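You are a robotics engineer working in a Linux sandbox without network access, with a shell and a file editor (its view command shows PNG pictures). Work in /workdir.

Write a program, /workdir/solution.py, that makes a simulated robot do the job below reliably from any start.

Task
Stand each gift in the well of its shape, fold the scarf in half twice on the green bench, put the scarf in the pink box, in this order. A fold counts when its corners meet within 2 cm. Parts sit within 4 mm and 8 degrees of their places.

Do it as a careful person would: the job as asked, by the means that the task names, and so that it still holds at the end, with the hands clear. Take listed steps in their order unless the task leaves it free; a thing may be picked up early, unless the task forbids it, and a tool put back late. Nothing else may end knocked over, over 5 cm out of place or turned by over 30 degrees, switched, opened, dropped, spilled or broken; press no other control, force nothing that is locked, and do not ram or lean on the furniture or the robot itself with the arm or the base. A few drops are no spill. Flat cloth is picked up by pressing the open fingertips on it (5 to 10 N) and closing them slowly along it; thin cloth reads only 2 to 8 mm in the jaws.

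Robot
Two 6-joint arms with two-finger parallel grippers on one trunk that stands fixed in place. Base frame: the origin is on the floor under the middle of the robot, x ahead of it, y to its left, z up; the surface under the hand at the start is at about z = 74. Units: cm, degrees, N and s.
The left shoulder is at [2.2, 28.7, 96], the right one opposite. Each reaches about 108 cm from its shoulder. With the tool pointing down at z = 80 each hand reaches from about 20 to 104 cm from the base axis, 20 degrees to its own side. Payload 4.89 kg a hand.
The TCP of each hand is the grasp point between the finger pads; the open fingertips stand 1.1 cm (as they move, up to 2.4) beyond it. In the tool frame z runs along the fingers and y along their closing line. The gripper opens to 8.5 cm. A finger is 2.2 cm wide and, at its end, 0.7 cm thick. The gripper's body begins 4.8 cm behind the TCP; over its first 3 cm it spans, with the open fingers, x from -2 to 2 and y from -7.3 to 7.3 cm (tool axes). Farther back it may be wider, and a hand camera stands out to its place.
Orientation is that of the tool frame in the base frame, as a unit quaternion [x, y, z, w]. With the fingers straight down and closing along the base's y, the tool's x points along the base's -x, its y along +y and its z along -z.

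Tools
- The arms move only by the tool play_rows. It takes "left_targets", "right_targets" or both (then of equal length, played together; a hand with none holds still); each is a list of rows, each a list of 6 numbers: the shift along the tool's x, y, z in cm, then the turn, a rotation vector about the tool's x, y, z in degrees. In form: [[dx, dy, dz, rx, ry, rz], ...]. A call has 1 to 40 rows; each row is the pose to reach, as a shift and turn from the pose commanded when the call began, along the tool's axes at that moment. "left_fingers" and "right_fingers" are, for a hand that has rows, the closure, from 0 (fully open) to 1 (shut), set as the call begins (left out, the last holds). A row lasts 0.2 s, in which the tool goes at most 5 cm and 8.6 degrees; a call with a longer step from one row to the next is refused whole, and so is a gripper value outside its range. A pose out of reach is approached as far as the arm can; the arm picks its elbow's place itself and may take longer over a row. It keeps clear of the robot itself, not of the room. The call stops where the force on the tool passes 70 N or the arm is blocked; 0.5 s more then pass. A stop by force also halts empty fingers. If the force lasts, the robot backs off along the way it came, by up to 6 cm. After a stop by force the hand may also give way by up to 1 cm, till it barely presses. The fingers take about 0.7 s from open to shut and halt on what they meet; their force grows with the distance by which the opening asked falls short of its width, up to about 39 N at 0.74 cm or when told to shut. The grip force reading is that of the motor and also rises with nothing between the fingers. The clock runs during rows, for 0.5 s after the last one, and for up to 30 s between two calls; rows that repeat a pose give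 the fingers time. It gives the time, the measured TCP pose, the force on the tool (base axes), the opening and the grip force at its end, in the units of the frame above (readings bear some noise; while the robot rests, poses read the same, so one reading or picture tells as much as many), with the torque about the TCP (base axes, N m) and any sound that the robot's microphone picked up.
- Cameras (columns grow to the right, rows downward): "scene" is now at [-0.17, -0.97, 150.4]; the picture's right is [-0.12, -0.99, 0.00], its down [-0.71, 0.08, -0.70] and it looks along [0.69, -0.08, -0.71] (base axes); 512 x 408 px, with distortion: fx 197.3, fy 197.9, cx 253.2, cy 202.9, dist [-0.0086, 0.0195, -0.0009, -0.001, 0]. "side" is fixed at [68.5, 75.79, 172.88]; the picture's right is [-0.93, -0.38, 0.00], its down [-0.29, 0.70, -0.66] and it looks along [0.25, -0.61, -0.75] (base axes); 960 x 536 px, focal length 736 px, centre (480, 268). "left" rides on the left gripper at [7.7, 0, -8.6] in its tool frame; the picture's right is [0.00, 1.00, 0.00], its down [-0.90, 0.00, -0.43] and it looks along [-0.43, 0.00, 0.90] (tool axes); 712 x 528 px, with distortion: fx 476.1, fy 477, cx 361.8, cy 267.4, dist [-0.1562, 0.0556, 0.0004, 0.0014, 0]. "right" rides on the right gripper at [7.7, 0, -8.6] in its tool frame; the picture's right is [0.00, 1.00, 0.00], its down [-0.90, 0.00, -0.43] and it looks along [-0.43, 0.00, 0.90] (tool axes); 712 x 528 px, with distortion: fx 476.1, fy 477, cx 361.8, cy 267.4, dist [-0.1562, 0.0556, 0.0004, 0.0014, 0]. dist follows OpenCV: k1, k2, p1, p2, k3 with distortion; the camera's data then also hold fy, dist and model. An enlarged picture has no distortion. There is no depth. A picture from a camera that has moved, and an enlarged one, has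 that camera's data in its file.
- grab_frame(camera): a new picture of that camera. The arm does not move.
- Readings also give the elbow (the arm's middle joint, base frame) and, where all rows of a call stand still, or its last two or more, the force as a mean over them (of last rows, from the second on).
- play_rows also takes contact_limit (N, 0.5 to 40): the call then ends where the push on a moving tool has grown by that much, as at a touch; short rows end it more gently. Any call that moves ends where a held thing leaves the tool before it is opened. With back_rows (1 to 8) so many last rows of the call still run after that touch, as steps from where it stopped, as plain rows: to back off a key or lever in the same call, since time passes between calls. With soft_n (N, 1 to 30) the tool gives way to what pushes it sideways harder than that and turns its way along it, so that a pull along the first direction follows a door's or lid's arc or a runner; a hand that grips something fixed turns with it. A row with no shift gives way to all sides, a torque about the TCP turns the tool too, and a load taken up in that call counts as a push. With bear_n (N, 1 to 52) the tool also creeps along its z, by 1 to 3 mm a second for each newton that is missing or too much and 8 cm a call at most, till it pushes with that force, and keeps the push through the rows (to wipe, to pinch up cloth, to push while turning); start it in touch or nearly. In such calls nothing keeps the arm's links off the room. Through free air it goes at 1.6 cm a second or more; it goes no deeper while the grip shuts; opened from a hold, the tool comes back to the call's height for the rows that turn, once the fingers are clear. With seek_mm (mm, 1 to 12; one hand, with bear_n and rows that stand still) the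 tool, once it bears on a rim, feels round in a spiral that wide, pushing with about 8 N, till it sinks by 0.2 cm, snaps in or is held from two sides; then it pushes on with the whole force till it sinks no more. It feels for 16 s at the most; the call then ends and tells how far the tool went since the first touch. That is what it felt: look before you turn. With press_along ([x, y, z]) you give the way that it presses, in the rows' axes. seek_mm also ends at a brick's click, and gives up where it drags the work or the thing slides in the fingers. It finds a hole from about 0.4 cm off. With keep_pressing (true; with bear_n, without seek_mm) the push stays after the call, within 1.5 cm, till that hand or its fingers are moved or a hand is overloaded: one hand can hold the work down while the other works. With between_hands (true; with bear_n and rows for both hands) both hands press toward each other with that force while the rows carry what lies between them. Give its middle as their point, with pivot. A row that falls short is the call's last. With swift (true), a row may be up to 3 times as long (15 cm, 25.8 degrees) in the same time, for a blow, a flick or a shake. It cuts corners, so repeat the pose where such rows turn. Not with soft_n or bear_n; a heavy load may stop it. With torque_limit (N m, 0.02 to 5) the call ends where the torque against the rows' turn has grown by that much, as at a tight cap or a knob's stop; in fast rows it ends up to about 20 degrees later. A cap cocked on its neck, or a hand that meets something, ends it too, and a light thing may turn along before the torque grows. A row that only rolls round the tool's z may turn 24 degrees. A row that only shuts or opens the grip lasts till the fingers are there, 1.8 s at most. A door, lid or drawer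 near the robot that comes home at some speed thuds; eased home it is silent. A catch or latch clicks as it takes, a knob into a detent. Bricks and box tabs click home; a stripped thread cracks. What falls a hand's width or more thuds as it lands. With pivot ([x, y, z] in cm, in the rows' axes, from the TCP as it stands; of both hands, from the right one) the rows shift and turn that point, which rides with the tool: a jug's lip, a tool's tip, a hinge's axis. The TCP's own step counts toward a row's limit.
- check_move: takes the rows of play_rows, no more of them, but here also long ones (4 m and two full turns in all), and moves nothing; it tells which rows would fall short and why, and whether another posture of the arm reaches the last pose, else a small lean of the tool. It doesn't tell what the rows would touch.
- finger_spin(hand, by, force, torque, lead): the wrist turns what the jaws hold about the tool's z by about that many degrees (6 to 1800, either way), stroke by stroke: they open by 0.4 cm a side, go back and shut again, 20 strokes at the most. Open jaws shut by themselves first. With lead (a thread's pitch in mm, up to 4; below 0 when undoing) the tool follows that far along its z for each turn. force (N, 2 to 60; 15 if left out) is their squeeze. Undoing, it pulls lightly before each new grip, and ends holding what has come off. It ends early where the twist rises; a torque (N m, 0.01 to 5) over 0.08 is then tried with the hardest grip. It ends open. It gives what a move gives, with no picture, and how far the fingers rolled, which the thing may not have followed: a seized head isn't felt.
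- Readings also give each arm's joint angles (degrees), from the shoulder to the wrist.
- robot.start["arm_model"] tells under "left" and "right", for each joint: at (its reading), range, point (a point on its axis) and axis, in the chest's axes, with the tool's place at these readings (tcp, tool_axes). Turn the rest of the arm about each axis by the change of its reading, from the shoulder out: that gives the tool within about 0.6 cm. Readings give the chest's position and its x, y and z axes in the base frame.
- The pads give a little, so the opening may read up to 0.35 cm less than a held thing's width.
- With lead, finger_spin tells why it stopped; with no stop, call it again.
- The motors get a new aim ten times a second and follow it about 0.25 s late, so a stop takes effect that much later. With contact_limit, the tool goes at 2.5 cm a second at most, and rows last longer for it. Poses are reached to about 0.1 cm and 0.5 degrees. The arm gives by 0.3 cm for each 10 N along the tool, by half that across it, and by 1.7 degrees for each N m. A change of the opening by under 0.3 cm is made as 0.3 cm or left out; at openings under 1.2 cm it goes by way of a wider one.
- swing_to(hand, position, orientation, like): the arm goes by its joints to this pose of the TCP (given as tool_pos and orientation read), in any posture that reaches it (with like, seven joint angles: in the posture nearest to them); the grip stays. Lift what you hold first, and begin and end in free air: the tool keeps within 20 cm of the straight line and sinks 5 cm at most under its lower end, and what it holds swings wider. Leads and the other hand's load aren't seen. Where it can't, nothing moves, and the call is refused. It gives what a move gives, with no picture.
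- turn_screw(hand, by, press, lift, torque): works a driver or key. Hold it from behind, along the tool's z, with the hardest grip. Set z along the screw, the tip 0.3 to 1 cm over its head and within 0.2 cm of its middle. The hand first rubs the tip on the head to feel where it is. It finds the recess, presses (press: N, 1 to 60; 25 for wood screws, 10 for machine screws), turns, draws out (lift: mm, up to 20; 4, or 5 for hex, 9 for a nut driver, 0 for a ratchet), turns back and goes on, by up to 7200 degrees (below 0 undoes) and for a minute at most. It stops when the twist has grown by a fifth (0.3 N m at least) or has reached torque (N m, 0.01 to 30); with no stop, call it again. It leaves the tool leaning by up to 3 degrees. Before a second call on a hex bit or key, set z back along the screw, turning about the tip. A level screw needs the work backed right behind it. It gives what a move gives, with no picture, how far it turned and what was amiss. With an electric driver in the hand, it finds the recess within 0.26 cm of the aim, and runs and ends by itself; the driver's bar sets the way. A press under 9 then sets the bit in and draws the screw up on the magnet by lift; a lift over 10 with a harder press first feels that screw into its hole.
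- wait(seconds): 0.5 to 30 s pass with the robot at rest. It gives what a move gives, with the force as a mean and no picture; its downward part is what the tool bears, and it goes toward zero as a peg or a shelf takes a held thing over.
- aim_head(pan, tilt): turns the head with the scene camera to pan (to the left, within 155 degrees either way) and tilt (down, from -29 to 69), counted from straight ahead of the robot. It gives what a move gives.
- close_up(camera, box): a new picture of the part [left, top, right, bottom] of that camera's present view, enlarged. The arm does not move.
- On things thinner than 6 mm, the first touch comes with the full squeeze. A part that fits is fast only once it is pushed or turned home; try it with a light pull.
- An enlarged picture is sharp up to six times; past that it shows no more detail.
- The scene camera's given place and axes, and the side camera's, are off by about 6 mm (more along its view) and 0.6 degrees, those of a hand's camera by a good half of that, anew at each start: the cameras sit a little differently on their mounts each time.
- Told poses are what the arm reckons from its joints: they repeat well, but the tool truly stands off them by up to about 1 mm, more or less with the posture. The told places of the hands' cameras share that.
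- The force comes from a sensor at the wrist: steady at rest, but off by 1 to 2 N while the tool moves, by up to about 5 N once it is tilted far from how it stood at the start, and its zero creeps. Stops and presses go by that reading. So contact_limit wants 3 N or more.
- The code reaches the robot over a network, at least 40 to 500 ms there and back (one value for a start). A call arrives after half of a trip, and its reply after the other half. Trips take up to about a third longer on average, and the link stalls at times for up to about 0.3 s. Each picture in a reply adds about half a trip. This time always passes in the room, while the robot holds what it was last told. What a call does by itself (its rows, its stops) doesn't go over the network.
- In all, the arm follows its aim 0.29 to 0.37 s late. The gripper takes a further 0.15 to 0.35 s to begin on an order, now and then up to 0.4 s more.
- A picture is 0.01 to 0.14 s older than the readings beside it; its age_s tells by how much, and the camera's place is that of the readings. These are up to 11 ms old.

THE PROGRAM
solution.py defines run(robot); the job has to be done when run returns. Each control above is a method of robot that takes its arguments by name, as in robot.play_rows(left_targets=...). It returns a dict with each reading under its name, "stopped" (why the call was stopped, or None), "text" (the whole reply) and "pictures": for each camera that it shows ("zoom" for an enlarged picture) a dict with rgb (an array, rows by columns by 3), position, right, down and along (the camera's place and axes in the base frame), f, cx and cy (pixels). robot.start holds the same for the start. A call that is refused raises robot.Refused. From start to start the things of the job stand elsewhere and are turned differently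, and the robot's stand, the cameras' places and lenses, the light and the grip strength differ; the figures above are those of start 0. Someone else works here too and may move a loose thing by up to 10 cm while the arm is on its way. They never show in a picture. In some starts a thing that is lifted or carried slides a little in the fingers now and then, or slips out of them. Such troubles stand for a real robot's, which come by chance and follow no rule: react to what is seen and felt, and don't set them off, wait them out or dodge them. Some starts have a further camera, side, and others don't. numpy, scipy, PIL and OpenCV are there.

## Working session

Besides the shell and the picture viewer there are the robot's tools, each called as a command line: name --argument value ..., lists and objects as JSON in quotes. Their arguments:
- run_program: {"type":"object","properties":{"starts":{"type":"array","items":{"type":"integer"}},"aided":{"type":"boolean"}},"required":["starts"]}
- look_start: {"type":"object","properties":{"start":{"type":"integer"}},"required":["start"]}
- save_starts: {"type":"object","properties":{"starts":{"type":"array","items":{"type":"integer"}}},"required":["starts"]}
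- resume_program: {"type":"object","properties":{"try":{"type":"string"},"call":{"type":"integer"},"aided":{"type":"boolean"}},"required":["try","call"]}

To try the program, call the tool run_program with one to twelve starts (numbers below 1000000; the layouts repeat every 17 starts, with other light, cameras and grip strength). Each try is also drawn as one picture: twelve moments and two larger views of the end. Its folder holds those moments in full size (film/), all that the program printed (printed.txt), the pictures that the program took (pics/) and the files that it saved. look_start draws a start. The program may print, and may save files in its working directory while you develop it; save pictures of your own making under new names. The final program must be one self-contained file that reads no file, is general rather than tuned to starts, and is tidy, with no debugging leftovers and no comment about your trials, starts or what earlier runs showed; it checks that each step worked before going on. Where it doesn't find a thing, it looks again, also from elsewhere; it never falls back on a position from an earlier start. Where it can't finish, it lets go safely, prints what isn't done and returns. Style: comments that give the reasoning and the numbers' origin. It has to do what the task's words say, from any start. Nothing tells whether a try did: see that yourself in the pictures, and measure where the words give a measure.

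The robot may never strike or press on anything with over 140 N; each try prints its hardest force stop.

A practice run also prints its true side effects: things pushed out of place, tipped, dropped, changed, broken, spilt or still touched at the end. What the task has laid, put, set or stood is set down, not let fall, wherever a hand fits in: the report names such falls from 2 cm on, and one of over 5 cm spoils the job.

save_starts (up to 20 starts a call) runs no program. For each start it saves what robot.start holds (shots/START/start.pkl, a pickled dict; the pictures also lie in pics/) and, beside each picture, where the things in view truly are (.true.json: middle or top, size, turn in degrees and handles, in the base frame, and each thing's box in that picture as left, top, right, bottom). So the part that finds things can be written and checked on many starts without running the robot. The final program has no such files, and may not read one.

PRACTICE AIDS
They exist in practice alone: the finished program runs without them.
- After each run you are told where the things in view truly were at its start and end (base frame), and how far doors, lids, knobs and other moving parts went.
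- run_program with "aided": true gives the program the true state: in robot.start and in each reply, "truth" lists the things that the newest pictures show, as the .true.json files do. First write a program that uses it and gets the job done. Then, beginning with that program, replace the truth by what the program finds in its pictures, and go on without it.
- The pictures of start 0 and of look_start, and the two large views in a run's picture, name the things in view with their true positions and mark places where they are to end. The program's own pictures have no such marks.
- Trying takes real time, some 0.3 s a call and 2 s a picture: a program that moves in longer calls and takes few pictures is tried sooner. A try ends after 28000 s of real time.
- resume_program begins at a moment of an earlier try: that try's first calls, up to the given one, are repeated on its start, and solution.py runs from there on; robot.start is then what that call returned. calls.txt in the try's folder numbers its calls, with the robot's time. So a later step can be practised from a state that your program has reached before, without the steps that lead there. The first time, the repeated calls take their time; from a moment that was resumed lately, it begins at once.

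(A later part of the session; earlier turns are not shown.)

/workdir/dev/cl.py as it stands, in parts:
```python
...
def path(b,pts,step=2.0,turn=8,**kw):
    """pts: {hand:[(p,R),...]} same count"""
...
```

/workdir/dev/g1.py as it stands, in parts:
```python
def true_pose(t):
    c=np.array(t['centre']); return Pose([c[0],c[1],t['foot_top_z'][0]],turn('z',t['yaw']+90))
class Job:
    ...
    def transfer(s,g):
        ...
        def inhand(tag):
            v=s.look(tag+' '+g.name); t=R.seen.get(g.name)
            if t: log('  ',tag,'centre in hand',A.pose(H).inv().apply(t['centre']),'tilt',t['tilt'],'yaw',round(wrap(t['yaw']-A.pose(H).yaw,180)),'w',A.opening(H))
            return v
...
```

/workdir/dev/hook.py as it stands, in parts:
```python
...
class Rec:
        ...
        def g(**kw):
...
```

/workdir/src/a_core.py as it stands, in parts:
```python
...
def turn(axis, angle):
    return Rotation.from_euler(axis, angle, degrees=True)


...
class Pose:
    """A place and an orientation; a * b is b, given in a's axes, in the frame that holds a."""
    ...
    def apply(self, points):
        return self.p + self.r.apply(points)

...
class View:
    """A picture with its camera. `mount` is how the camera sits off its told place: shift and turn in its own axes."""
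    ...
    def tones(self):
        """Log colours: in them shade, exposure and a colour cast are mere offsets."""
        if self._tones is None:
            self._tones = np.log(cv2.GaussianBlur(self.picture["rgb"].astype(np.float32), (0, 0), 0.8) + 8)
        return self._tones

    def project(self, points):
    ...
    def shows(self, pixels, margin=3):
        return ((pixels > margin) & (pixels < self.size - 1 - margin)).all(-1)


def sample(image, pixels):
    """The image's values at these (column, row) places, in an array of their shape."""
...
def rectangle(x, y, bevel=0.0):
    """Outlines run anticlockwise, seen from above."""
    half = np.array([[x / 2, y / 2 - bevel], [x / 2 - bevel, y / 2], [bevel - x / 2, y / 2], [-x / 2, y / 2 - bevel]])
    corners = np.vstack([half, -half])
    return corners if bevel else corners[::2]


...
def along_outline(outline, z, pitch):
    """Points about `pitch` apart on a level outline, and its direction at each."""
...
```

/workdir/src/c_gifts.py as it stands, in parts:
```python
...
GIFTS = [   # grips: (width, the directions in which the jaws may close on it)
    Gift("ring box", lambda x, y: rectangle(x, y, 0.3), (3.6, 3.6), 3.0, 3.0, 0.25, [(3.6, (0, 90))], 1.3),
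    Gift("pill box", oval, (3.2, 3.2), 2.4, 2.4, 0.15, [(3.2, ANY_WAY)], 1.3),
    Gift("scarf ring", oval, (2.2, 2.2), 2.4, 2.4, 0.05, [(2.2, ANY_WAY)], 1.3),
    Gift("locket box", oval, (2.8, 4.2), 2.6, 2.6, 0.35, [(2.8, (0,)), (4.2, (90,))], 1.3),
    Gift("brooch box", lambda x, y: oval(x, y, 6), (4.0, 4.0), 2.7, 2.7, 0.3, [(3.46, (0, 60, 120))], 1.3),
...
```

run_program --starts '[6,20,38,8,109,1201]' --aided true

```text
start 6: the program ran to its end; ended at 219 s after 167 calls; force stops 0; side effects: none; picture: runs/020_start6/film.png
truly, at the start (base frame, cm): ring box middle [65.3, -10.7, 75.5], turned 174.0 degrees; scent bottle middle [70.2, -31.9, 76.2], turned -101.0 degrees; pill box middle [67.3, 0.8, 75.2], turned -22.0 degrees; lipstick case middle [85.9, -52.0, 77.2], turned -56.0 degrees; scarf ring middle [71.1, -17.8, 75.2], turned -174.0 degrees; brooch box middle [69.2, -24.6, 75.4], turned -159.0 degrees; locket box middle [71.6, -12.8, 75.3], turned 158.0 degrees; scarf middle [90.9, 19.1, 74.1], its own corners [[72.3, 35.9, 74.0], [73.5, 0.8, 74.0], [109.5, 2.0, 74.0], [108.3, 37.4, 74.0]], 100% lying open; green bench top [97.7, -17.5, 74.0], turned -90.0 degrees; pink box top [89.0, -17.5, 74.4], turned -90.0 degrees; pink box middle [89.0, -23.5, 75.5], turned -90.0 degrees
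truly, at the end (base frame, cm): ring box middle [97.7, -32.9, 76.7], turned -180.0 degrees; scent bottle middle [94.7, -38.1, 77.3], turned 90.0 degrees; pill box middle [91.8, -32.9, 76.4], turned -14.0 degrees; lipstick case middle [88.8, -38.2, 78.4], turned -90.0 degrees; scarf ring middle [86.1, -32.8, 76.4], turned -165.0 degrees; brooch box middle [83.1, -38.3, 76.5], turned 90.0 degrees; locket box middle [80.3, -32.9, 76.5], turned 91.0 degrees; scarf middle [90.9, 19.1, 74.1], its own corners [[72.3, 35.9, 74.0], [73.5, 0.8, 74.0], [109.5, 2.0, 74.0], [108.3, 37.4, 74.0]], 100% lying open; green bench top [97.7, -17.5, 74.0], turned -90.0 degrees; pink box top [89.0, -17.5, 74.4], turned -90.0 degrees; pink box middle [89.0, -23.5, 75.5], turned -90.0 degrees; sealed silk carton middle [122.5, -26.0, 79.5], turned -92.0 degrees; sealed novelty carton middle [123.0, -52.1, 81.0], turned -85.0 degrees

start 20: the program ran to its end; ended at 218 s after 164 calls; force stops 0; side effects: none; picture: runs/020_start20/film.png
truly, at the start (base frame, cm): ring box middle [68.6, -27.8, 75.5], turned -161.0 degrees; scent bottle middle [68.8, -18.6, 76.2], turned 99.0 degrees; pill box middle [66.8, -12.3, 75.2], turned 74.0 degrees; lipstick case middle [89.1, -63.2, 77.2], turned -77.0 degrees; scarf ring middle [81.7, -55.8, 75.2], turned 116.0 degrees; brooch box middle [76.6, -67.1, 75.4], turned 72.0 degrees; locket box middle [67.1, -51.1, 75.3], turned -157.0 degrees; scarf middle [91.5, 10.9, 74.1], its own corners [[71.7, 26.4, 74.0], [75.4, -8.6, 74.0], [111.3, -4.8, 74.0], [107.5, 30.4, 74.0]], 100% lying open; green bench top [97.8, -27.5, 74.0], turned -90.0 degrees; pink box top [89.0, -27.5, 74.4], turned -90.0 degrees
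truly, at the end (base frame, cm): ring box middle [97.6, -42.8, 76.7], turned 180.0 degrees; scent bottle middle [94.7, -48.1, 77.3], turned -90.0 degrees; pill box middle [91.8, -42.8, 76.4], turned 74.0 degrees; lipstick case middle [89.0, -48.2, 78.4], turned -90.0 degrees; scarf ring middle [86.0, -42.8, 76.4], turned 112.0 degrees; brooch box middle [83.1, -48.2, 76.5], turned 150.0 degrees; locket box middle [80.3, -42.8, 76.5], turned -91.0 degrees; scarf middle [91.5, 10.9, 74.1], its own corners [[71.7, 26.4, 74.0], [75.4, -8.6, 74.0], [111.3, -4.8, 74.0], [107.5, 30.4, 74.0]], 100% lying open; green bench top [97.8, -27.5, 74.0], turned -90.0 degrees; pink box top [89.0, -27.5, 74.4], turned -90.0 degrees; pink box middle [89.0, -33.5, 75.5], turned -90.0 degrees; sealed silk carton middle [122.5, -36.0, 79.5], turned -92.0 degrees; sealed novelty carton middle [123.0, -62.0, 81.0], turned -85.0 degrees; folded teal t-shirt middle [83.6, 53.0, 79.2], turned -91.0 degrees; folded teal t-shirt middle [84.3, 52.4, 77.1], turned -89.0 degrees; folded teal t-shirt middle [84.2, 52.7, 75.0], turned -89.0 degrees
truly, parts that move: ink pad lid turns from 0 (shut) to 175 (open) degrees: -0 at the start, -0 to -0 on the way, -0 at the end

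start 38: the program ran to its end; ended at 211 s after 158 calls; force stops 0; side effects: none; picture: runs/020_start38/film.png
truly, at the start (base frame, cm): ring box middle [65.6, -23.2, 75.5], turned 67.0 degrees; scent bottle middle [67.1, -36.7, 76.2], turned 130.0 degrees; pill box middle [64.3, -13.7, 75.2], turned -26.0 degrees; lipstick case middle [60.9, -54.0, 77.2], turned 68.0 degrees; scarf ring middle [67.7, -56.6, 75.2], turned -68.0 degrees; brooch box middle [62.6, -47.4, 75.4], turned 69.0 degrees; locket box middle [66.2, -30.0, 75.3], turned -21.0 degrees; scarf middle [84.4, 13.3, 74.1], its own corners [[65.1, 29.4, 74.0], [67.8, -5.7, 74.0], [103.7, -3.0, 74.0], [101.0, 32.4, 74.0]], 100% lying open; green bench top [92.8, -22.5, 74.0], turned -90.0 degrees; pink box top [84.0, -22.5, 74.4], turned -90.0 degrees; pink box middle [84.0, -28.5, 75.5], turned -90.0 degrees
truly, at the end (base frame, cm): ring box middle [92.6, -37.7, 76.7], turned 90.0 degrees; scent bottle middle [89.8, -43.2, 77.3], turned 90.0 degrees; pill box middle [86.9, -37.8, 76.4], turned -30.0 degrees; lipstick case middle [84.0, -43.2, 78.4], turned 90.0 degrees; scarf ring middle [81.0, -37.8, 76.4], turned -66.0 degrees; brooch box middle [78.2, -43.3, 76.5], turned 30.0 degrees; locket box middle [75.3, -37.9, 76.5], turned -90.0 degrees; scarf middle [84.4, 13.3, 74.1], its own corners [[65.1, 29.4, 74.0], [67.8, -5.7, 74.0], [103.7, -3.0, 74.0], [101.0, 32.4, 74.0]], 100% lying open; green bench top [92.8, -22.5, 74.0], turned -90.0 degrees; pink box top [84.0, -22.5, 74.4], turned -90.0 degrees; pink box middle [84.0, -28.5, 75.5], turned -90.0 degrees; sealed silk carton middle [117.5, -31.0, 79.5], turned -92.0 degrees; folded teal t-shirt middle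 [78.6, 58.0, 79.2], turned -91.0 degrees; sealed novelty carton middle [118.0, -57.0, 81.0], turned -85.0 degrees; folded teal t-shirt middle [79.3, 57.4, 77.1], turned -89.0 degrees; folded teal t-shirt middle [79.2, 57.7, 75.0], turned -89.0 degrees
truly, parts that move: ink pad lid turns from 0 (shut) to 175 (open) degrees: -0 at the start, -0 to -0 on the way, -0 at the end

start 8: the program ran to its end; ended at 213 s after 156 calls; force stops 0; side effects: none; picture: runs/020_start8/film.png
truly, at the start (base frame, cm): ring box middle [60.8, -26.5, 75.5], turned -117.0 degrees; scent bottle middle [66.5, -27.3, 76.2], turned -60.0 degrees; pill box middle [68.7, -19.9, 75.2], turned -176.0 degrees; lipstick case middle [66.9, -61.2, 77.2], turned 118.0 degrees; scarf ring middle [68.2, -46.7, 75.2], turned -15.0 degrees; brooch box middle [61.6, -49.8, 75.4], turned 92.0 degrees; locket box middle [63.2, -39.5, 75.3], turned -157.0 degrees; scarf middle [84.9, 6.7, 74.1], its own corners [[64.2, 20.9, 74.0], [70.1, -13.7, 74.0], [105.6, -7.8, 74.0], [99.7, 27.2, 74.0]], 100% lying open; green bench top [92.8, -32.5, 74.0], turned -90.0 degrees; pink box top [84.0, -32.5, 74.4], turned -90.0 degrees
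truly, at the end (base frame, cm): ring box middle [92.7, -47.8, 76.7], turned -90.0 degrees; scent bottle middle [89.7, -53.2, 77.3], turned 90.0 degrees; pill box middle [86.8, -47.8, 76.4], turned 180.0 degrees; lipstick case middle [83.9, -53.2, 78.4], turned 90.0 degrees; scarf ring middle [81.1, -47.8, 76.4], turned -16.0 degrees; brooch box middle [78.1, -53.3, 76.5], turned -151.0 degrees; locket box middle [75.2, -47.8, 76.5], turned -90.0 degrees; scarf middle [84.9, 6.7, 74.1], its own corners [[64.2, 20.9, 74.0], [70.1, -13.7, 74.0], [105.6, -7.8, 74.0], [99.7, 27.2, 74.0]], 100% lying open; green bench top [92.8, -32.5, 74.0], turned -90.0 degrees; pink box top [84.0, -32.5, 74.4], turned -90.0 degrees; pink box middle [84.0, -38.5, 75.5], turned -90.0 degrees; folded teal t-shirt middle [78.6, 48.0, 79.2], turned -91.0 degrees; sealed silk carton middle [117.5, -41.0, 79.5], turned -92.0 degrees; folded teal t-shirt middle [79.3, 47.4, 77.1], turned -89.0 degrees; sealed novelty carton middle [118.0, -67.0, 81.0], turned -85.0 degrees; folded teal t-shirt middle [79.2, 47.7, 75.0], turned -89.0 degrees
truly, parts that move: ink pad lid turns from 0 (shut) to 175 (open) degrees: -0 at the start, -0 to -0 on the way, -0 at the end

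start 109: the program ran to its end; ended at 226 s after 161 calls; force stops 0; side effects: none; picture: runs/020_start109/film.png
truly, at the start (base frame, cm): ring box middle [60.8, -14.6, 75.5], turned -74.0 degrees; scent bottle middle [64.6, -46.4, 76.2], turned 46.0 degrees; pill box middle [64.0, -3.5, 75.2], turned 1.0 degrees; lipstick case middle [75.7, -52.6, 77.2], turned -64.0 degrees; scarf ring middle [66.5, -15.7, 75.2], turned 20.0 degrees; brooch box middle [81.5, -49.6, 75.4], turned -109.0 degrees; locket box middle [59.4, -30.5, 75.3], turned 130.0 degrees; scarf middle [85.1, 19.9, 74.1], its own corners [[66.5, 36.8, 74.0], [67.7, 1.6, 74.0], [103.7, 2.8, 74.0], [102.4, 38.3, 74.0]], 100% lying open; green bench top [92.8, -17.5, 74.0], turned -90.0 degrees; pink box top [84.0, -17.5, 74.4], turned -90.0 degrees; pink box middle [84.0, -23.5, 75.5], turned -90.0 degrees
truly, at the end (base frame, cm): ring box middle [92.6, -32.8, 76.7], turned -90.0 degrees; scent bottle middle [89.8, -38.3, 77.3], turned -90.0 degrees; pill box middle [86.8, -32.7, 76.4], turned 0.0 degrees; lipstick case middle [83.9, -38.2, 78.4], turned -90.0 degrees; scarf ring middle [81.0, -32.8, 76.4], turned 23.0 degrees; brooch box middle [78.2, -38.2, 76.5], turned 151.0 degrees; locket box middle [75.2, -32.7, 76.5], turned 90.0 degrees; scarf middle [85.1, 19.9, 74.1], its own corners [[66.5, 36.8, 74.0], [67.7, 1.6, 74.0], [103.7, 2.8, 74.0], [102.4, 38.3, 74.0]], 100% lying open; green bench top [92.8, -17.5, 74.0], turned -90.0 degrees; pink box top [84.0, -17.5, 74.4], turned -90.0 degrees; pink box middle [84.0, -23.5, 75.5], turned -90.0 degrees; sealed silk carton middle [117.5, -26.0, 79.5], turned -92.0 degrees; sealed novelty carton middle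 [118.0, -52.0, 81.0], turned -85.0 degrees; folded teal t-shirt middle [78.6, 63.0, 79.2], turned -91.0 degrees; folded teal t-shirt middle [79.3, 62.4, 77.1], turned -89.0 degrees; folded teal t-shirt middle [79.2, 62.7, 75.0], turned -89.0 degrees
truly, parts that move: ink pad lid turns from 0 (shut) to 175 (open) degrees: -0 at the start, -0 to -0 on the way, -0 at the end

start 1201: the program ran to its end; ended at 224 s after 158 calls; force stops 0; side effects: none; picture: runs/020_start1201/film.png
truly, at the start (base frame, cm): ring box middle [68.0, -0.1, 75.5], turned 142.0 degrees; scent bottle middle [61.1, -19.2, 76.2], turned -167.0 degrees; pill box middle [61.9, 0.2, 75.2], turned 5.0 degrees; lipstick case middle [65.5, -32.1, 77.2], turned 15.0 degrees; scarf ring middle [63.2, -12.4, 75.2], turned 40.0 degrees; brooch box middle [63.7, -26.6, 75.4], turned 39.0 degrees; locket box middle [69.8, -51.5, 75.3], turned -26.0 degrees; scarf middle [80.5, 26.1, 74.1], its own corners [[61.0, 41.8, 74.0], [64.2, 6.8, 74.0], [100.0, 10.1, 74.0], [96.8, 45.4, 74.0]], 100% lying open; green bench top [92.7, -12.5, 74.0], turned -90.0 degrees; pink box top [84.0, -12.5, 74.4], turned -90.0 degrees; pink box middle [84.0, -18.5, 75.5], turned -90.0 degrees
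truly, at the end (base frame, cm): ring box middle [92.6, -27.8, 76.7], turned 180.0 degrees; scent bottle middle [89.7, -33.2, 77.3], turned -90.0 degrees; pill box middle [86.8, -27.9, 76.4], turned 0.0 degrees; lipstick case middle [83.9, -33.3, 78.4], turned 0.0 degrees; scarf ring middle [81.0, -27.9, 76.4], turned 21.0 degrees; brooch box middle [78.1, -33.3, 76.5], turned 150.0 degrees; locket box middle [75.3, -27.8, 76.5], turned 89.0 degrees; scarf middle [80.5, 26.1, 74.1], its own corners [[61.0, 41.8, 74.0], [64.2, 6.8, 74.0], [100.0, 10.1, 74.0], [96.8, 45.4, 74.0]], 100% lying open; green bench top [92.7, -12.5, 74.0], turned -90.0 degrees; pink box top [84.0, -12.5, 74.4], turned -90.0 degrees; pink box middle [84.0, -18.5, 75.5], turned -90.0 degrees; sealed silk carton middle [117.5, -21.0, 79.5], turned -92.0 degrees; sealed novelty carton middle [118.0, -47.0, 81.0], turned -85.0 degrees; folded teal t-shirt middle [78.6, 67.9, 79.2], turned -91.0 degrees; folded teal t-shirt middle [79.4, 67.3, 77.1], turned -89.0 degrees
truly, parts that move: ink pad lid turns from 0 (shut) to 175 (open) degrees: -0 at the start, -0 to -0 on the way, -0 at the end
```

```bash
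cd /workdir; for d in runs/020_*; do echo == $d; grep -v '^   box\|^  grip\|gripped\|^box' $d/log.txt | cut -c1-150 | awk '/^[a-z]/{printf "\n%s",$0;next}{gsub(/ +/," ");printf " |%s",$0}' | sed 's/centre in hand//; s/ in True//' ; done
```

```text
== runs/020_start109

bench 73.86 [0.1, -0.5, 0.7]
cal [ 83.88 -23.42  73.86] 0.07499017475655144 [ 0.38 -0.05 -0.23 -0.15 -0.5   0.39] 0.9788135593220338
ring box t 29.7 w 3.6 lean 0 yaws 16 0 clear 2.98 2.19 | over  [0.02 0.02 2.06] tilt 0 yaw -90 w 3.61 | [ 0.05 -0.04 0.97] [1.0, 0.4, 0.6] | placed [ 0.31 -0.03 0.14] -90.0 15
pill box t 58.2 w 3.2 lean 0 yaws 1 0 clear 6.41 3.16 | over  [0. 0.03 2.36] tilt 1 yaw 0 w 3.2 | [0.02 0.04 0.1 ] [0.1, -0.2, 0.8] | placed [0.01 0.07 0.14] 0.0 0
scarf ring t 87.0 w 2.2 lean 0 yaws 5 0 clear 3.73 3.14 | over  [-0.06 -0.03 2.63] tilt 0 yaw 16 w 2.16 | [ 0.03 -0.05 0.22] [0.8, -0.6, 1.0] | placed [ 0.01 -0.02 0.14] 23.0 0
locket box t 114.9 w 2.8 lean 0 yaws -50 -90 clear 9.08 0.63 | over  [0.08 0.03 2.34] tilt 0 yaw 0 w 2.81 | [-0.01 0.06 0.15] [0.8, -0.1, 1.3] | placed [0.01 0.09 0.14] 90.0 0
brooch box t 139.9 w 3.46 lean 0 yaws 11 -90 clear 3.59 2.23 | over  [-0.02 0.04 2.22] tilt 0 yaw 60 w 3.47 | [-0.01 0.01 0.16] [0.5, -0.1, 0.2] | placed [ 0.1 -0.01 0.14] 151.0 0
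scent bottle t 167.7 w 1.8 lean 0 yaws 46 -90 clear 6.61 2.23 | over  [-0.08 0.01 1.58] tilt 0 yaw 0 w 1.79 | [ 0.03 -0.02 0.13] [0.0, -0.2, 0.3] | placed [ 0.1 -0.13 0.14] -90.0 0
lipstick case t 199.7 w 2.1 lean 0 yaws 26 0 clear 8.07 1.88 | over  [ 0.05 -0.05 2.52] tilt 0 yaw -89 w 2.12 | [ 0.04 -0.02 0.16] [0.6, 0.4, 0.9] | placed [ 0. -0.02 0.14] -90.0 0
end 225.4== runs/020_start1201

bench 73.96 [-0.2, 0.7, 1.8]
cal [ 83.92 -18.48  73.96] -0.015808588247275282 [-0.23 -0.04 -0.22  0.21 -0.15  0.37] 0.9830508474576272
ring box t 30.8 w 3.6 lean 0 yaws -38 0 clear 1.93 2.19 | over  [ 0.02 -0.04 2.04] tilt 0 yaw 0 w 3.59 | [-0.01 0.02 -0.02] [-0.1, 0.2, 0.7] | placed [-0.02 0.04 0.04] 180.0 0
pill box t 56.7 w 3.2 lean 0 yaws 5 0 clear 8.34 2.84 | over  [ 0.05 -0.02 2.51] tilt 0 yaw 0 w 3.2 | [-0.03 -0.03 0.03] [0.5, -0.1, 0.7] | placed [-0.02 -0.06 0.04] 0.0 0
scarf ring t 83.0 w 2.2 lean 0 yaws -5 0 clear 2.6 3.11 | over  [-0.05 -0.01 2.51] tilt 1 yaw 21 w 2.07 | [-0.04 0. 0.04] [0.0, 0.4, 1.2] | placed [-0.02 -0.06 0.04] 21.0 0
locket box t 111.2 w 2.8 lean 0 yaws -26 90 clear 11.42 0.63 | over  [-0.09 -0.01 2.45] tilt 0 yaw -1 w 2.81 | [ 0.01 -0.02 0.09] [0.4, 0.7, 0.9] | placed [0.08 0.04 0.04] 89.0 0
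brooch box t 142.3 w 3.46 lean 0 yaws -21 90 clear 0.81 2.23 | over  [0.11 0.01 2.27] tilt 0 yaw 60 w 3.43 | [-0.04 -0. 0.03] [-0.1, 0.0, 1.2] | placed [-0.01 -0.06 0.04] 150.0 0
scent bottle t 173.4 w 1.8 lean 0 yaws 13 90 clear 7.96 2.23 | over  [0.02 0.01 2.45] tilt 0 yaw 0 w 1.79 | [-0.02 0.02 0.92] [-0.3, -0.3, 1.2] | placed [-0.01 0.04 0.04] -90.0 0
lipstick case t 202.4 w 2.1 lean 0 yaws 15 0 clear 4.47 1.88 | over  [-0.03 -0.01 2.65] tilt 0 yaw 0 w 2.07 | [-0.03 -0.02 0.15] [0.7, -0.2, 1.1] | placed [-0.01 -0.06 0.04] 0.0 0
end 223.9== runs/020_start20

bench 73.99 [-0.3, -0.5, 1.9]
cal [ 88.9  -33.41  73.99] -0.17135083982069232 [ 0.18 -0.16 -0.28  0.16 -0.17  0.24] 0.9841101694915254
ring box t 30.0 w 3.6 lean 16 yaws 19 0 clear 3.83 2.28 | over  [0.02 0.02 2.37] tilt 1 yaw 0 w 3.61 | [ 0.02 -0. -0. ] [0.1, 0.4, 1.9] | placed [ 0.03 -0. 0.01] 180.0 0
pill box t 55.8 w 3.2 lean 0 yaws -1 0 clear 0.96 2.88 | over  [-0.06 -0.01 2.34] tilt 1 yaw 74 w 3.19 | [ 0.03 -0.04 -0.04] [0.6, 0.2, 1.1] | placed [ 0.03 -0.02 0.01] 74.0 0
scarf ring t 80.5 w 2.2 lean 0 yaws -4 0 clear 1.05 3.13 | over  [-0.03 -0.05 2.48] tilt 0 yaw -68 w 2.07 | [-0.02 -0.01 -0.06] [0.0, 0.1, 1.0] | placed [ 0.03 -0.04 0.01] 112.0 0
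locket box t 107.1 w 2.8 lean 0 yaws 23 90 clear 7.5 0.63 | over  [ 0.1 -0.1 2.43] tilt 0 yaw -1 w 2.8 | [ 0.05 -0.01 0.03] [-0.3, 0.0, 1.1] | placed [ 0.13 -0.05 0.01] -91.0 0
brooch box t 130.7 w 3.46 lean 0 yaws 12 90 clear 10.5 2.19 | over  [ 0.12 -0.02 2.29] tilt 1 yaw 60 w 3.47 | [0.06 0.02 0.01] [0.2, 0.2, 0.9] | placed [ 0.04 -0.05 0.01] 150.0 0
scent bottle t 161.6 w 1.8 lean 0 yaws -81 90 clear 4.99 2.23 | over  [-0.1 -0.09 1.59] tilt 0 yaw 0 w 1.79 | [-0.05 -0.02 0.1 ] [-0.1, 0.0, 0.4] | placed [0.04 0.09 0.01] -90.0 0
lipstick case t 192.1 w 2.1 lean 0 yaws 13 0 clear 8.72 1.88 | over  [-0.11 -0. 2.57] tilt 0 yaw -90 w 2.13 | [0. 0.02 0.05] [0.6, 0.0, 1.0] | placed [ 0.14 -0.03 0.01] -90.0 0
end 218.2== runs/020_start38

bench 73.99 [0.6, -0.4, 1.4]
cal [ 83.87 -28.45  73.99] 0.3962278532234111 [-0.16  0.07  0.21 -0.46  0.03  0.02] 0.986228813559322
ring box t 28.8 w 3.6 lean 0 yaws -23 0 clear 1.71 2.19 | over  [0.03 0.01 2.07] tilt 1 yaw 90 w 3.6 | [ 0.01 0.02 -0.02] [-0.1, -0.8, 1.0] | placed [-0.04 0.05 0.01] 90.0 0
pill box t 57.4 w 3.2 lean 0 yaws 4 0 clear 5.87 2.81 | over  [-0.09 -0.03 2.47] tilt 1 yaw -30 w 3.2 | [ 0.01 -0.02 0.04] [0.5, -0.2, 1.3] | placed [ 0.06 -0.01 0.01] -30.0 0
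scarf ring t 84.6 w 2.2 lean 0 yaws 7 0 clear 3.61 3.16 | over  [-0.08 0.02 2.46] tilt 1 yaw -66 w 2.08 | [-0.07 0.02 -0.02] [-0.2, -0.1, 1.1] | placed [-0.04 0.03 0.01] -66.0 0
locket box t 108.9 w 2.8 lean 0 yaws -21 -90 clear 1.42 0.63 | over  [-0.02 -0.03 2.37] tilt 0 yaw 0 w 2.8 | [ 0.03 0.02 -0.01] [0.1, -0.2, 1.3] | placed [0.06 0.07 0.01] -90.0 0
brooch box t 133.0 w 3.46 lean 0 yaws -51 -90 clear 1.26 2.23 | over  [-0.09 0.02 2.23] tilt 0 yaw -60 w 3.48 | [ 0. 0.01 -0.06] [-0.6, 0.3, 1.4] | placed [ 0.02 -0.05 0.01] 30.0 0
scent bottle t 160.2 w 1.8 lean 0 yaws -50 -90 clear 1.74 2.23 | over  [0.05 0.04 1.44] tilt 1 yaw 0 w 1.8 | [ 0. 0.01 -0.08] [-0.4, 0.2, 1.8] | placed [ 0.02 -0.03 0.01] 90.0 0
lipstick case t 188.6 w 2.1 lean 0 yaws -22 0 clear 10.4 1.88 | over  [-0.06 0. 2.48] tilt 0 yaw 90 w 2.08 | [0.01 0.04 0.03] [-0.2, -0.9, 1.0] | placed [0.02 0.01 0.01] 90.0 0
end 210.8== runs/020_start6

bench 73.93 [-0.5, 0.1, 1.7]
cal [ 88.94 -23.61  73.93] 0.018640848667975444 [-0.08 -0.45  1.31  0.23 -0.23  0.13] 0.9989406779661016
ring box t 28.8 w 3.6 lean 16 yaws -6 0 clear 3.51 2.28 | over  [-0.06 0.13 2.38] tilt 1 yaw 0 w 3.59 | [ 0.01 -0.05 -0. ] [-0.9, -0.2, 1.6] | placed [0.05 0.06 0.07] -180.0 0
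pill box t 57.1 w 3.2 lean 0 yaws -7 0 clear 9.11 2.9 | over  [0.01 0.09 2.46] tilt 1 yaw -14 w 3.18 | [-0.01 0. 0.07] [-0.5, 0.3, 0.7] | placed [-0.05 0.06 0.07] -14.0 0
scarf ring t 81.7 w 2.2 lean 0 yaws -9 0 clear 0.81 3.05 | over  [-0.16 0.08 2.5 ] tilt 1 yaw 24 w 2.07 | [-0.02 -0.02 1.08] [-0.5, 0.3, 0.5] | placed [0.05 0.17 0.07] -165.0 0
locket box t 107.1 w 2.8 lean 0 yaws -22 -90 clear 2.84 0.63 | over  [0.11 0.03 2.32] tilt 1 yaw 0 w 2.81 | [ 0.02 -0. 0.05] [-0.6, 0.0, 1.2] | placed [0.05 0.07 0.07] 91.0 0
brooch box t 136.1 w 3.46 lean 0 yaws 21 -90 clear 1.66 2.23 | over  [ 0.08 -0.03 2.65] tilt 1 yaw 0 w 3.44 | [-0.03 -0.01 0.45] [-0.4, -0.2, 1.5] | placed [-0.05 0.07 0.07] 90.0 0
scent bottle t 166.7 w 1.8 lean 0 yaws 79 -90 clear 3.6 2.23 | over  [ 0.2 -0.05 2.07] tilt 1 yaw 0 w 1.81 | [-0.05 0.01 0.59] [-0.2, -0.1, 1.1] | placed [-0.05 0.26 0.07] 90.0 0
lipstick case t 194.5 w 2.1 lean 0 yaws 34 0 clear 7.33 1.88 | over  [0.12 0.06 2.54] tilt 0 yaw 90 w 2.11 | [0.01 0.06 0.14] [-0.2, 0.1, 1.5] | placed [-0.15 0.17 0.07] -90.0 0
end 218.3== runs/020_start8

bench 74.02 [-0.3, 0.9, 0.8]
cal [ 83.96 -38.49  74.02] -0.14338921192844237 [-0.12  0.11  0.4   0.05 -0.1  -0.24] 0.9841101694915254
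ring box t 29.2 w 3.6 lean 0 yaws -27 0 clear 2.42 2.19 | over  [-0.11 0.03 2.08] tilt 0 yaw 89 w 3.6 | [ 0.02 0.03 -0. ] [0.4, 0.1, 1.5] | placed [ 0.06 0.07 -0.02] -90.0 0
pill box t 57.4 w 3.2 lean 0 yaws 4 0 clear 1.67 2.91 | over  [0. 0.08 2.5 ] tilt 1 yaw 0 w 3.19 | [-0.05 -0.01 0.07] [0.4, -0.3, 0.6] | placed [-0.04 0.05 -0.02] 180.0 0
scarf ring t 81.7 w 2.2 lean 0 yaws 0 0 clear 2.34 3.09 | over  [ 0.05 -0.02 2.61] tilt 0 yaw -15 w 2.16 | [0.02 0.02 0.06] [0.1, -0.3, 1.2] | placed [ 0.06 0.04 -0.02] -16.0 0
locket box t 107.9 w 2.8 lean 0 yaws 23 90 clear 5.37 0.63 | over  [0.06 0.03 2.42] tilt 1 yaw 0 w 2.81 | [ 0. 0.02 -0.02] [-0.1, 0.3, 0.7] | placed [-0.04 0.03 -0.02] -90.0 0
brooch box t 131.6 w 3.46 lean 0 yaws -28 90 clear 7.42 2.23 | over  [ 0.02 -0.01 2.32] tilt 0 yaw -60 w 3.48 | [-0.01 -0.02 0.03] [0.1, -0.1, 1.6] | placed [-0.02 -0.07 -0.02] -151.0 0
scent bottle t 162.8 w 1.8 lean 0 yaws -60 90 clear 2.26 2.23 | over  [-0.08 0.03 1.59] tilt 0 yaw 0 w 1.8 | [ 0.02 -0.03 -0.01] [0.1, -0.3, 0.8] | placed [-0.02 0.06 -0.02] 90.0 0
lipstick case t 188.9 w 2.1 lean 0 yaws 28 0 clear 5.3 1.88 | over  [0.06 0.07 2.48] tilt 1 yaw -90 w 2.08 | [ 0.01 -0.07 0.01] [0.3, 0.6, 0.8] | placed [-0.02 0.05 -0.02] 90.0 0
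end 213.0
```

```bash
cd /workdir; cat > dev/data.py <<'E'
import pickle,glob,cv2,numpy as np
def load(f):
    d=pickle.load(open(f,'rb')); d['pic']['rgb']=cv2.imdecode(d['pic']['rgb'],1)[...,::-1].copy(); d['file']=f
    d['T']={t['name']:t for t in d['truth'] or [] if 'top' not in t}; return d
def each(pat,tag=''):
    for f in sorted(glob.glob(f'/workdir/runs/{pat}/p[0-9]*.pkl')):
        d=pickle.load(open(f,'rb'))
        if d['tag'].startswith(tag): yield load(f)
def sheet(ims,cols,w,out='/workdir/v/a.png'):
    h=int(w*ims[0].shape[0]/ims[0].shape[1]); ims=[cv2.resize(i,(w,h),interpolation=cv2.INTER_AREA) for i in ims]; ims+=[ims[0]*0]*(-len(ims)%cols)
    cv2.imwrite(out,np.vstack([np.hstack(ims[i:i+cols]) for i in range(0,len(ims),cols)])[...,::-1])
E
python3 - <<'E'
import sys; sys.path.insert(0,'dev'); from data import *
sheet([d['pic']['rgb'] for d in each('020*','survey')],4,450)
ims=[d['pic']['rgb'][128:,160:560] for r in ('020_start6','020_start8','020_start1201') for d in each(r,'over')]
sheet(ims,7,270,'v/b.png')
E
```

```text
(no output)
```

View /workdir/v/a.png

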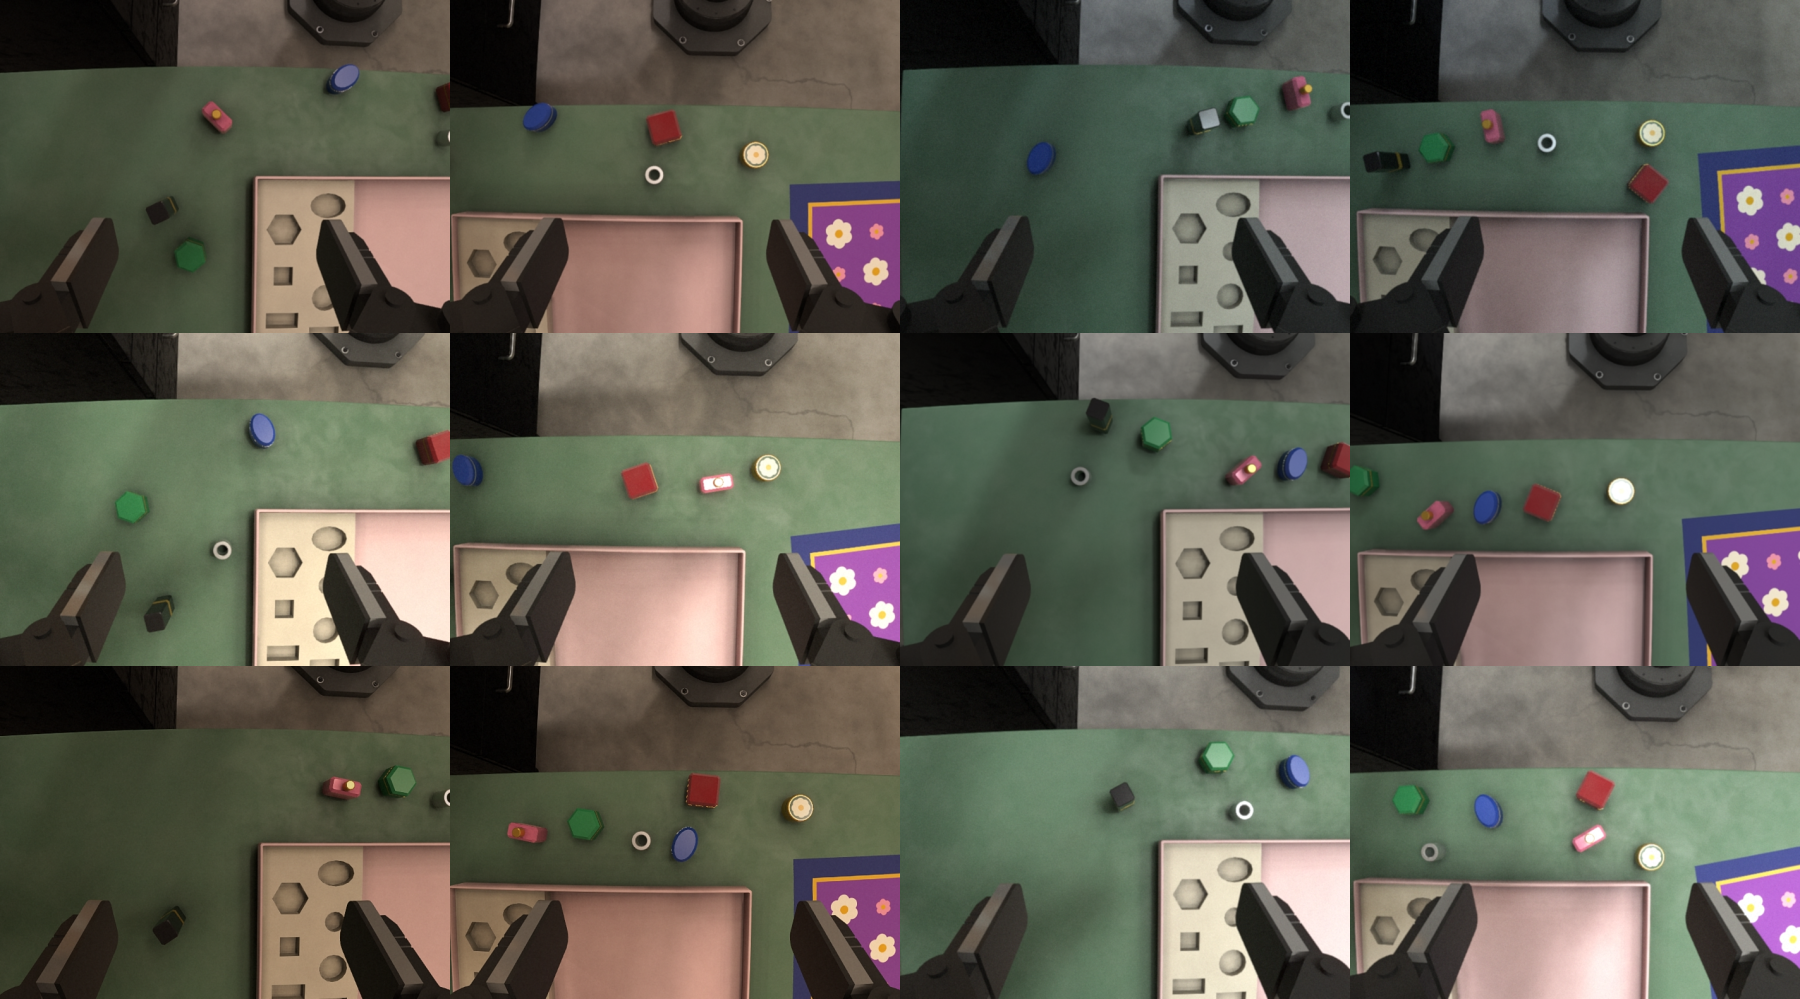

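View /workdir/v/b.png

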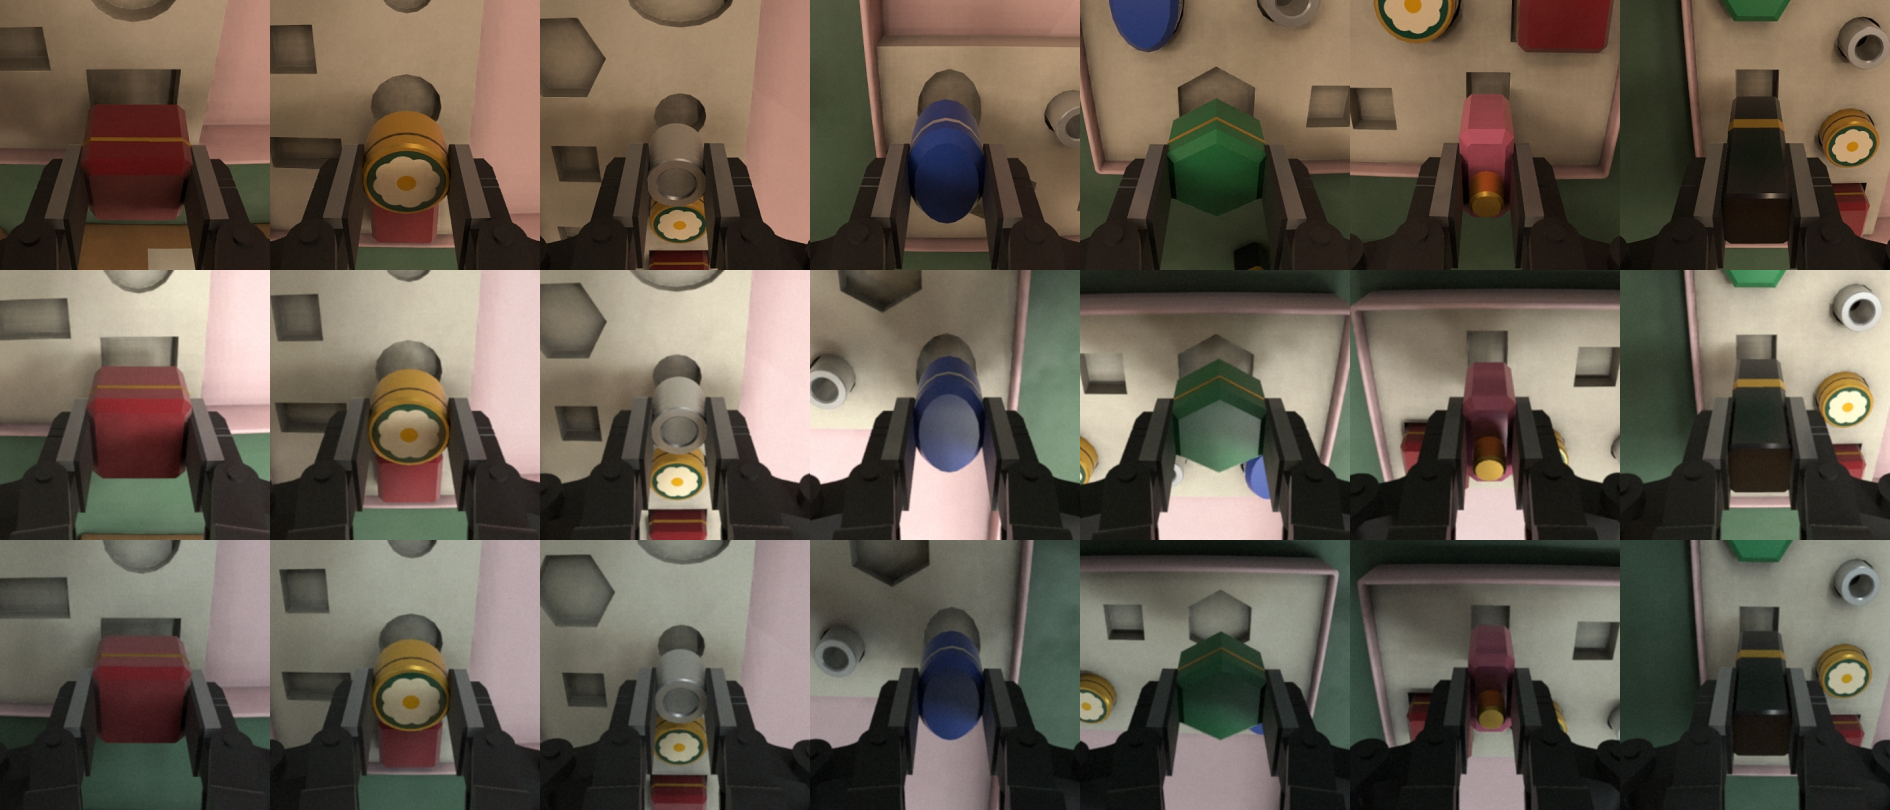

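```bash
cd /workdir; cat > dev/lib.py <<'E'
import sys; sys.path.insert(0,'/workdir/dev'); from data import *
for f in ('a_core','b_box','c_gifts'): exec(open(f'/workdir/src/{f}.py').read())
np.set_printoptions(precision=2,suppress=True,linewidth=200)
G={g.name:g for g in GIFTS}
def true_pose(t):
    c=np.array(t['centre']); return Pose([c[0],c[1],t['foot_top_z'][0]],turn('z',t['yaw']+90))
def tool(d): return Pose(d['last']['right_tool_pos'],Rotation.from_quat(d['last']['right_orientation']))
RUNS=[r.split('/')[-1] for r in sorted(glob.glob('/workdir/runs/020*'))+['019_start0']]
def boxof(r):
    for d in each(r,'box'): 
        c=d['T']['pink box']['centre']; return Pose([c[0],c[1],74]),d
E
cat > dev/t2.py <<'E'
from lib import *
ims={n:np.zeros((400,400,3),np.uint8) for n in list(G)+['bench']}
for r in RUNS:
    box,d=boxof(r); v=View(d['pic']); P=box.apply(along_outline(rectangle(30,42),0,.5)[0]); px=v.project(P)
    ref=np.median(sample(v.tones,px[v.shows(px)]),0); print(r,ref,ref-ref[1])
    for d in each(r):
        if not d['tag'].startswith(('survey','hover')): continue
        v=View(d['pic'],d['mount']); allm=np.zeros(v.tones.shape[:2],np.uint8)
        def put(n,m):
            t=v.tones[m>0]-ref; t=t[::max(1,len(t)//150)]; c=d['pic']['rgb'][m>0]; c=c[::max(1,len(c)//150)]
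            a=np.clip(np.int32(np.c_[t[:,0]-t[:,1],t[:,2]-t[:,1]]*100+[130,200]),0,399); ims[n][399-a[:,1],a[:,0]]=np.clip(c*1.3+30,0,255)
        for n,t in d['T'].items():
            if n not in G: continue
            px=v.project(true_pose(t).apply(G[n].rings.reshape(-1,3)))
            if not v.shows(px).all() or px[:,1].max()>335: continue
            m=np.zeros_like(allm); cv2.fillConvexPoly(m,cv2.convexHull(np.int32(px)),1); put(n,cv2.erode(m,np.ones((5,5))))
            if t['centre'][0]>64 and t['foot_top_z'][0]<74.2: put('bench',cv2.dilate(m,np.ones((21,21)))-cv2.dilate(m,np.ones((9,9))))
for im in ims.values():
    for k in np.arange(-2,3,.5): 
        c=(70,70,70) if k else (140,140,140); cv2.line(im,(int(130+100*k),0),(int(130+100*k),399),c); cv2.line(im,(0,int(199-100*k)),(399,int(199-100*k)),c)
sheet(list(ims.values()),4,400)
E
cd dev; python3 t2.py
```

```text
020_start109 [4.63 4.72 4.47] [-0.09  0.   -0.25]
020_start1201 [4.37 4.63 4.47] [-0.26  0.   -0.16]
020_start20 [4.83 4.96 4.71] [-0.13  0.   -0.24]
020_start38 [4.37 4.56 4.38] [-0.18  0.   -0.17]
020_start6 [4.62 4.63 4.38] [-0.02  0.   -0.26]
020_start8 [4.64 4.82 4.63] [-0.18  0.   -0.18]
019_start0 [4.51 4.7  4.52] [-0.19  0.   -0.18]
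```

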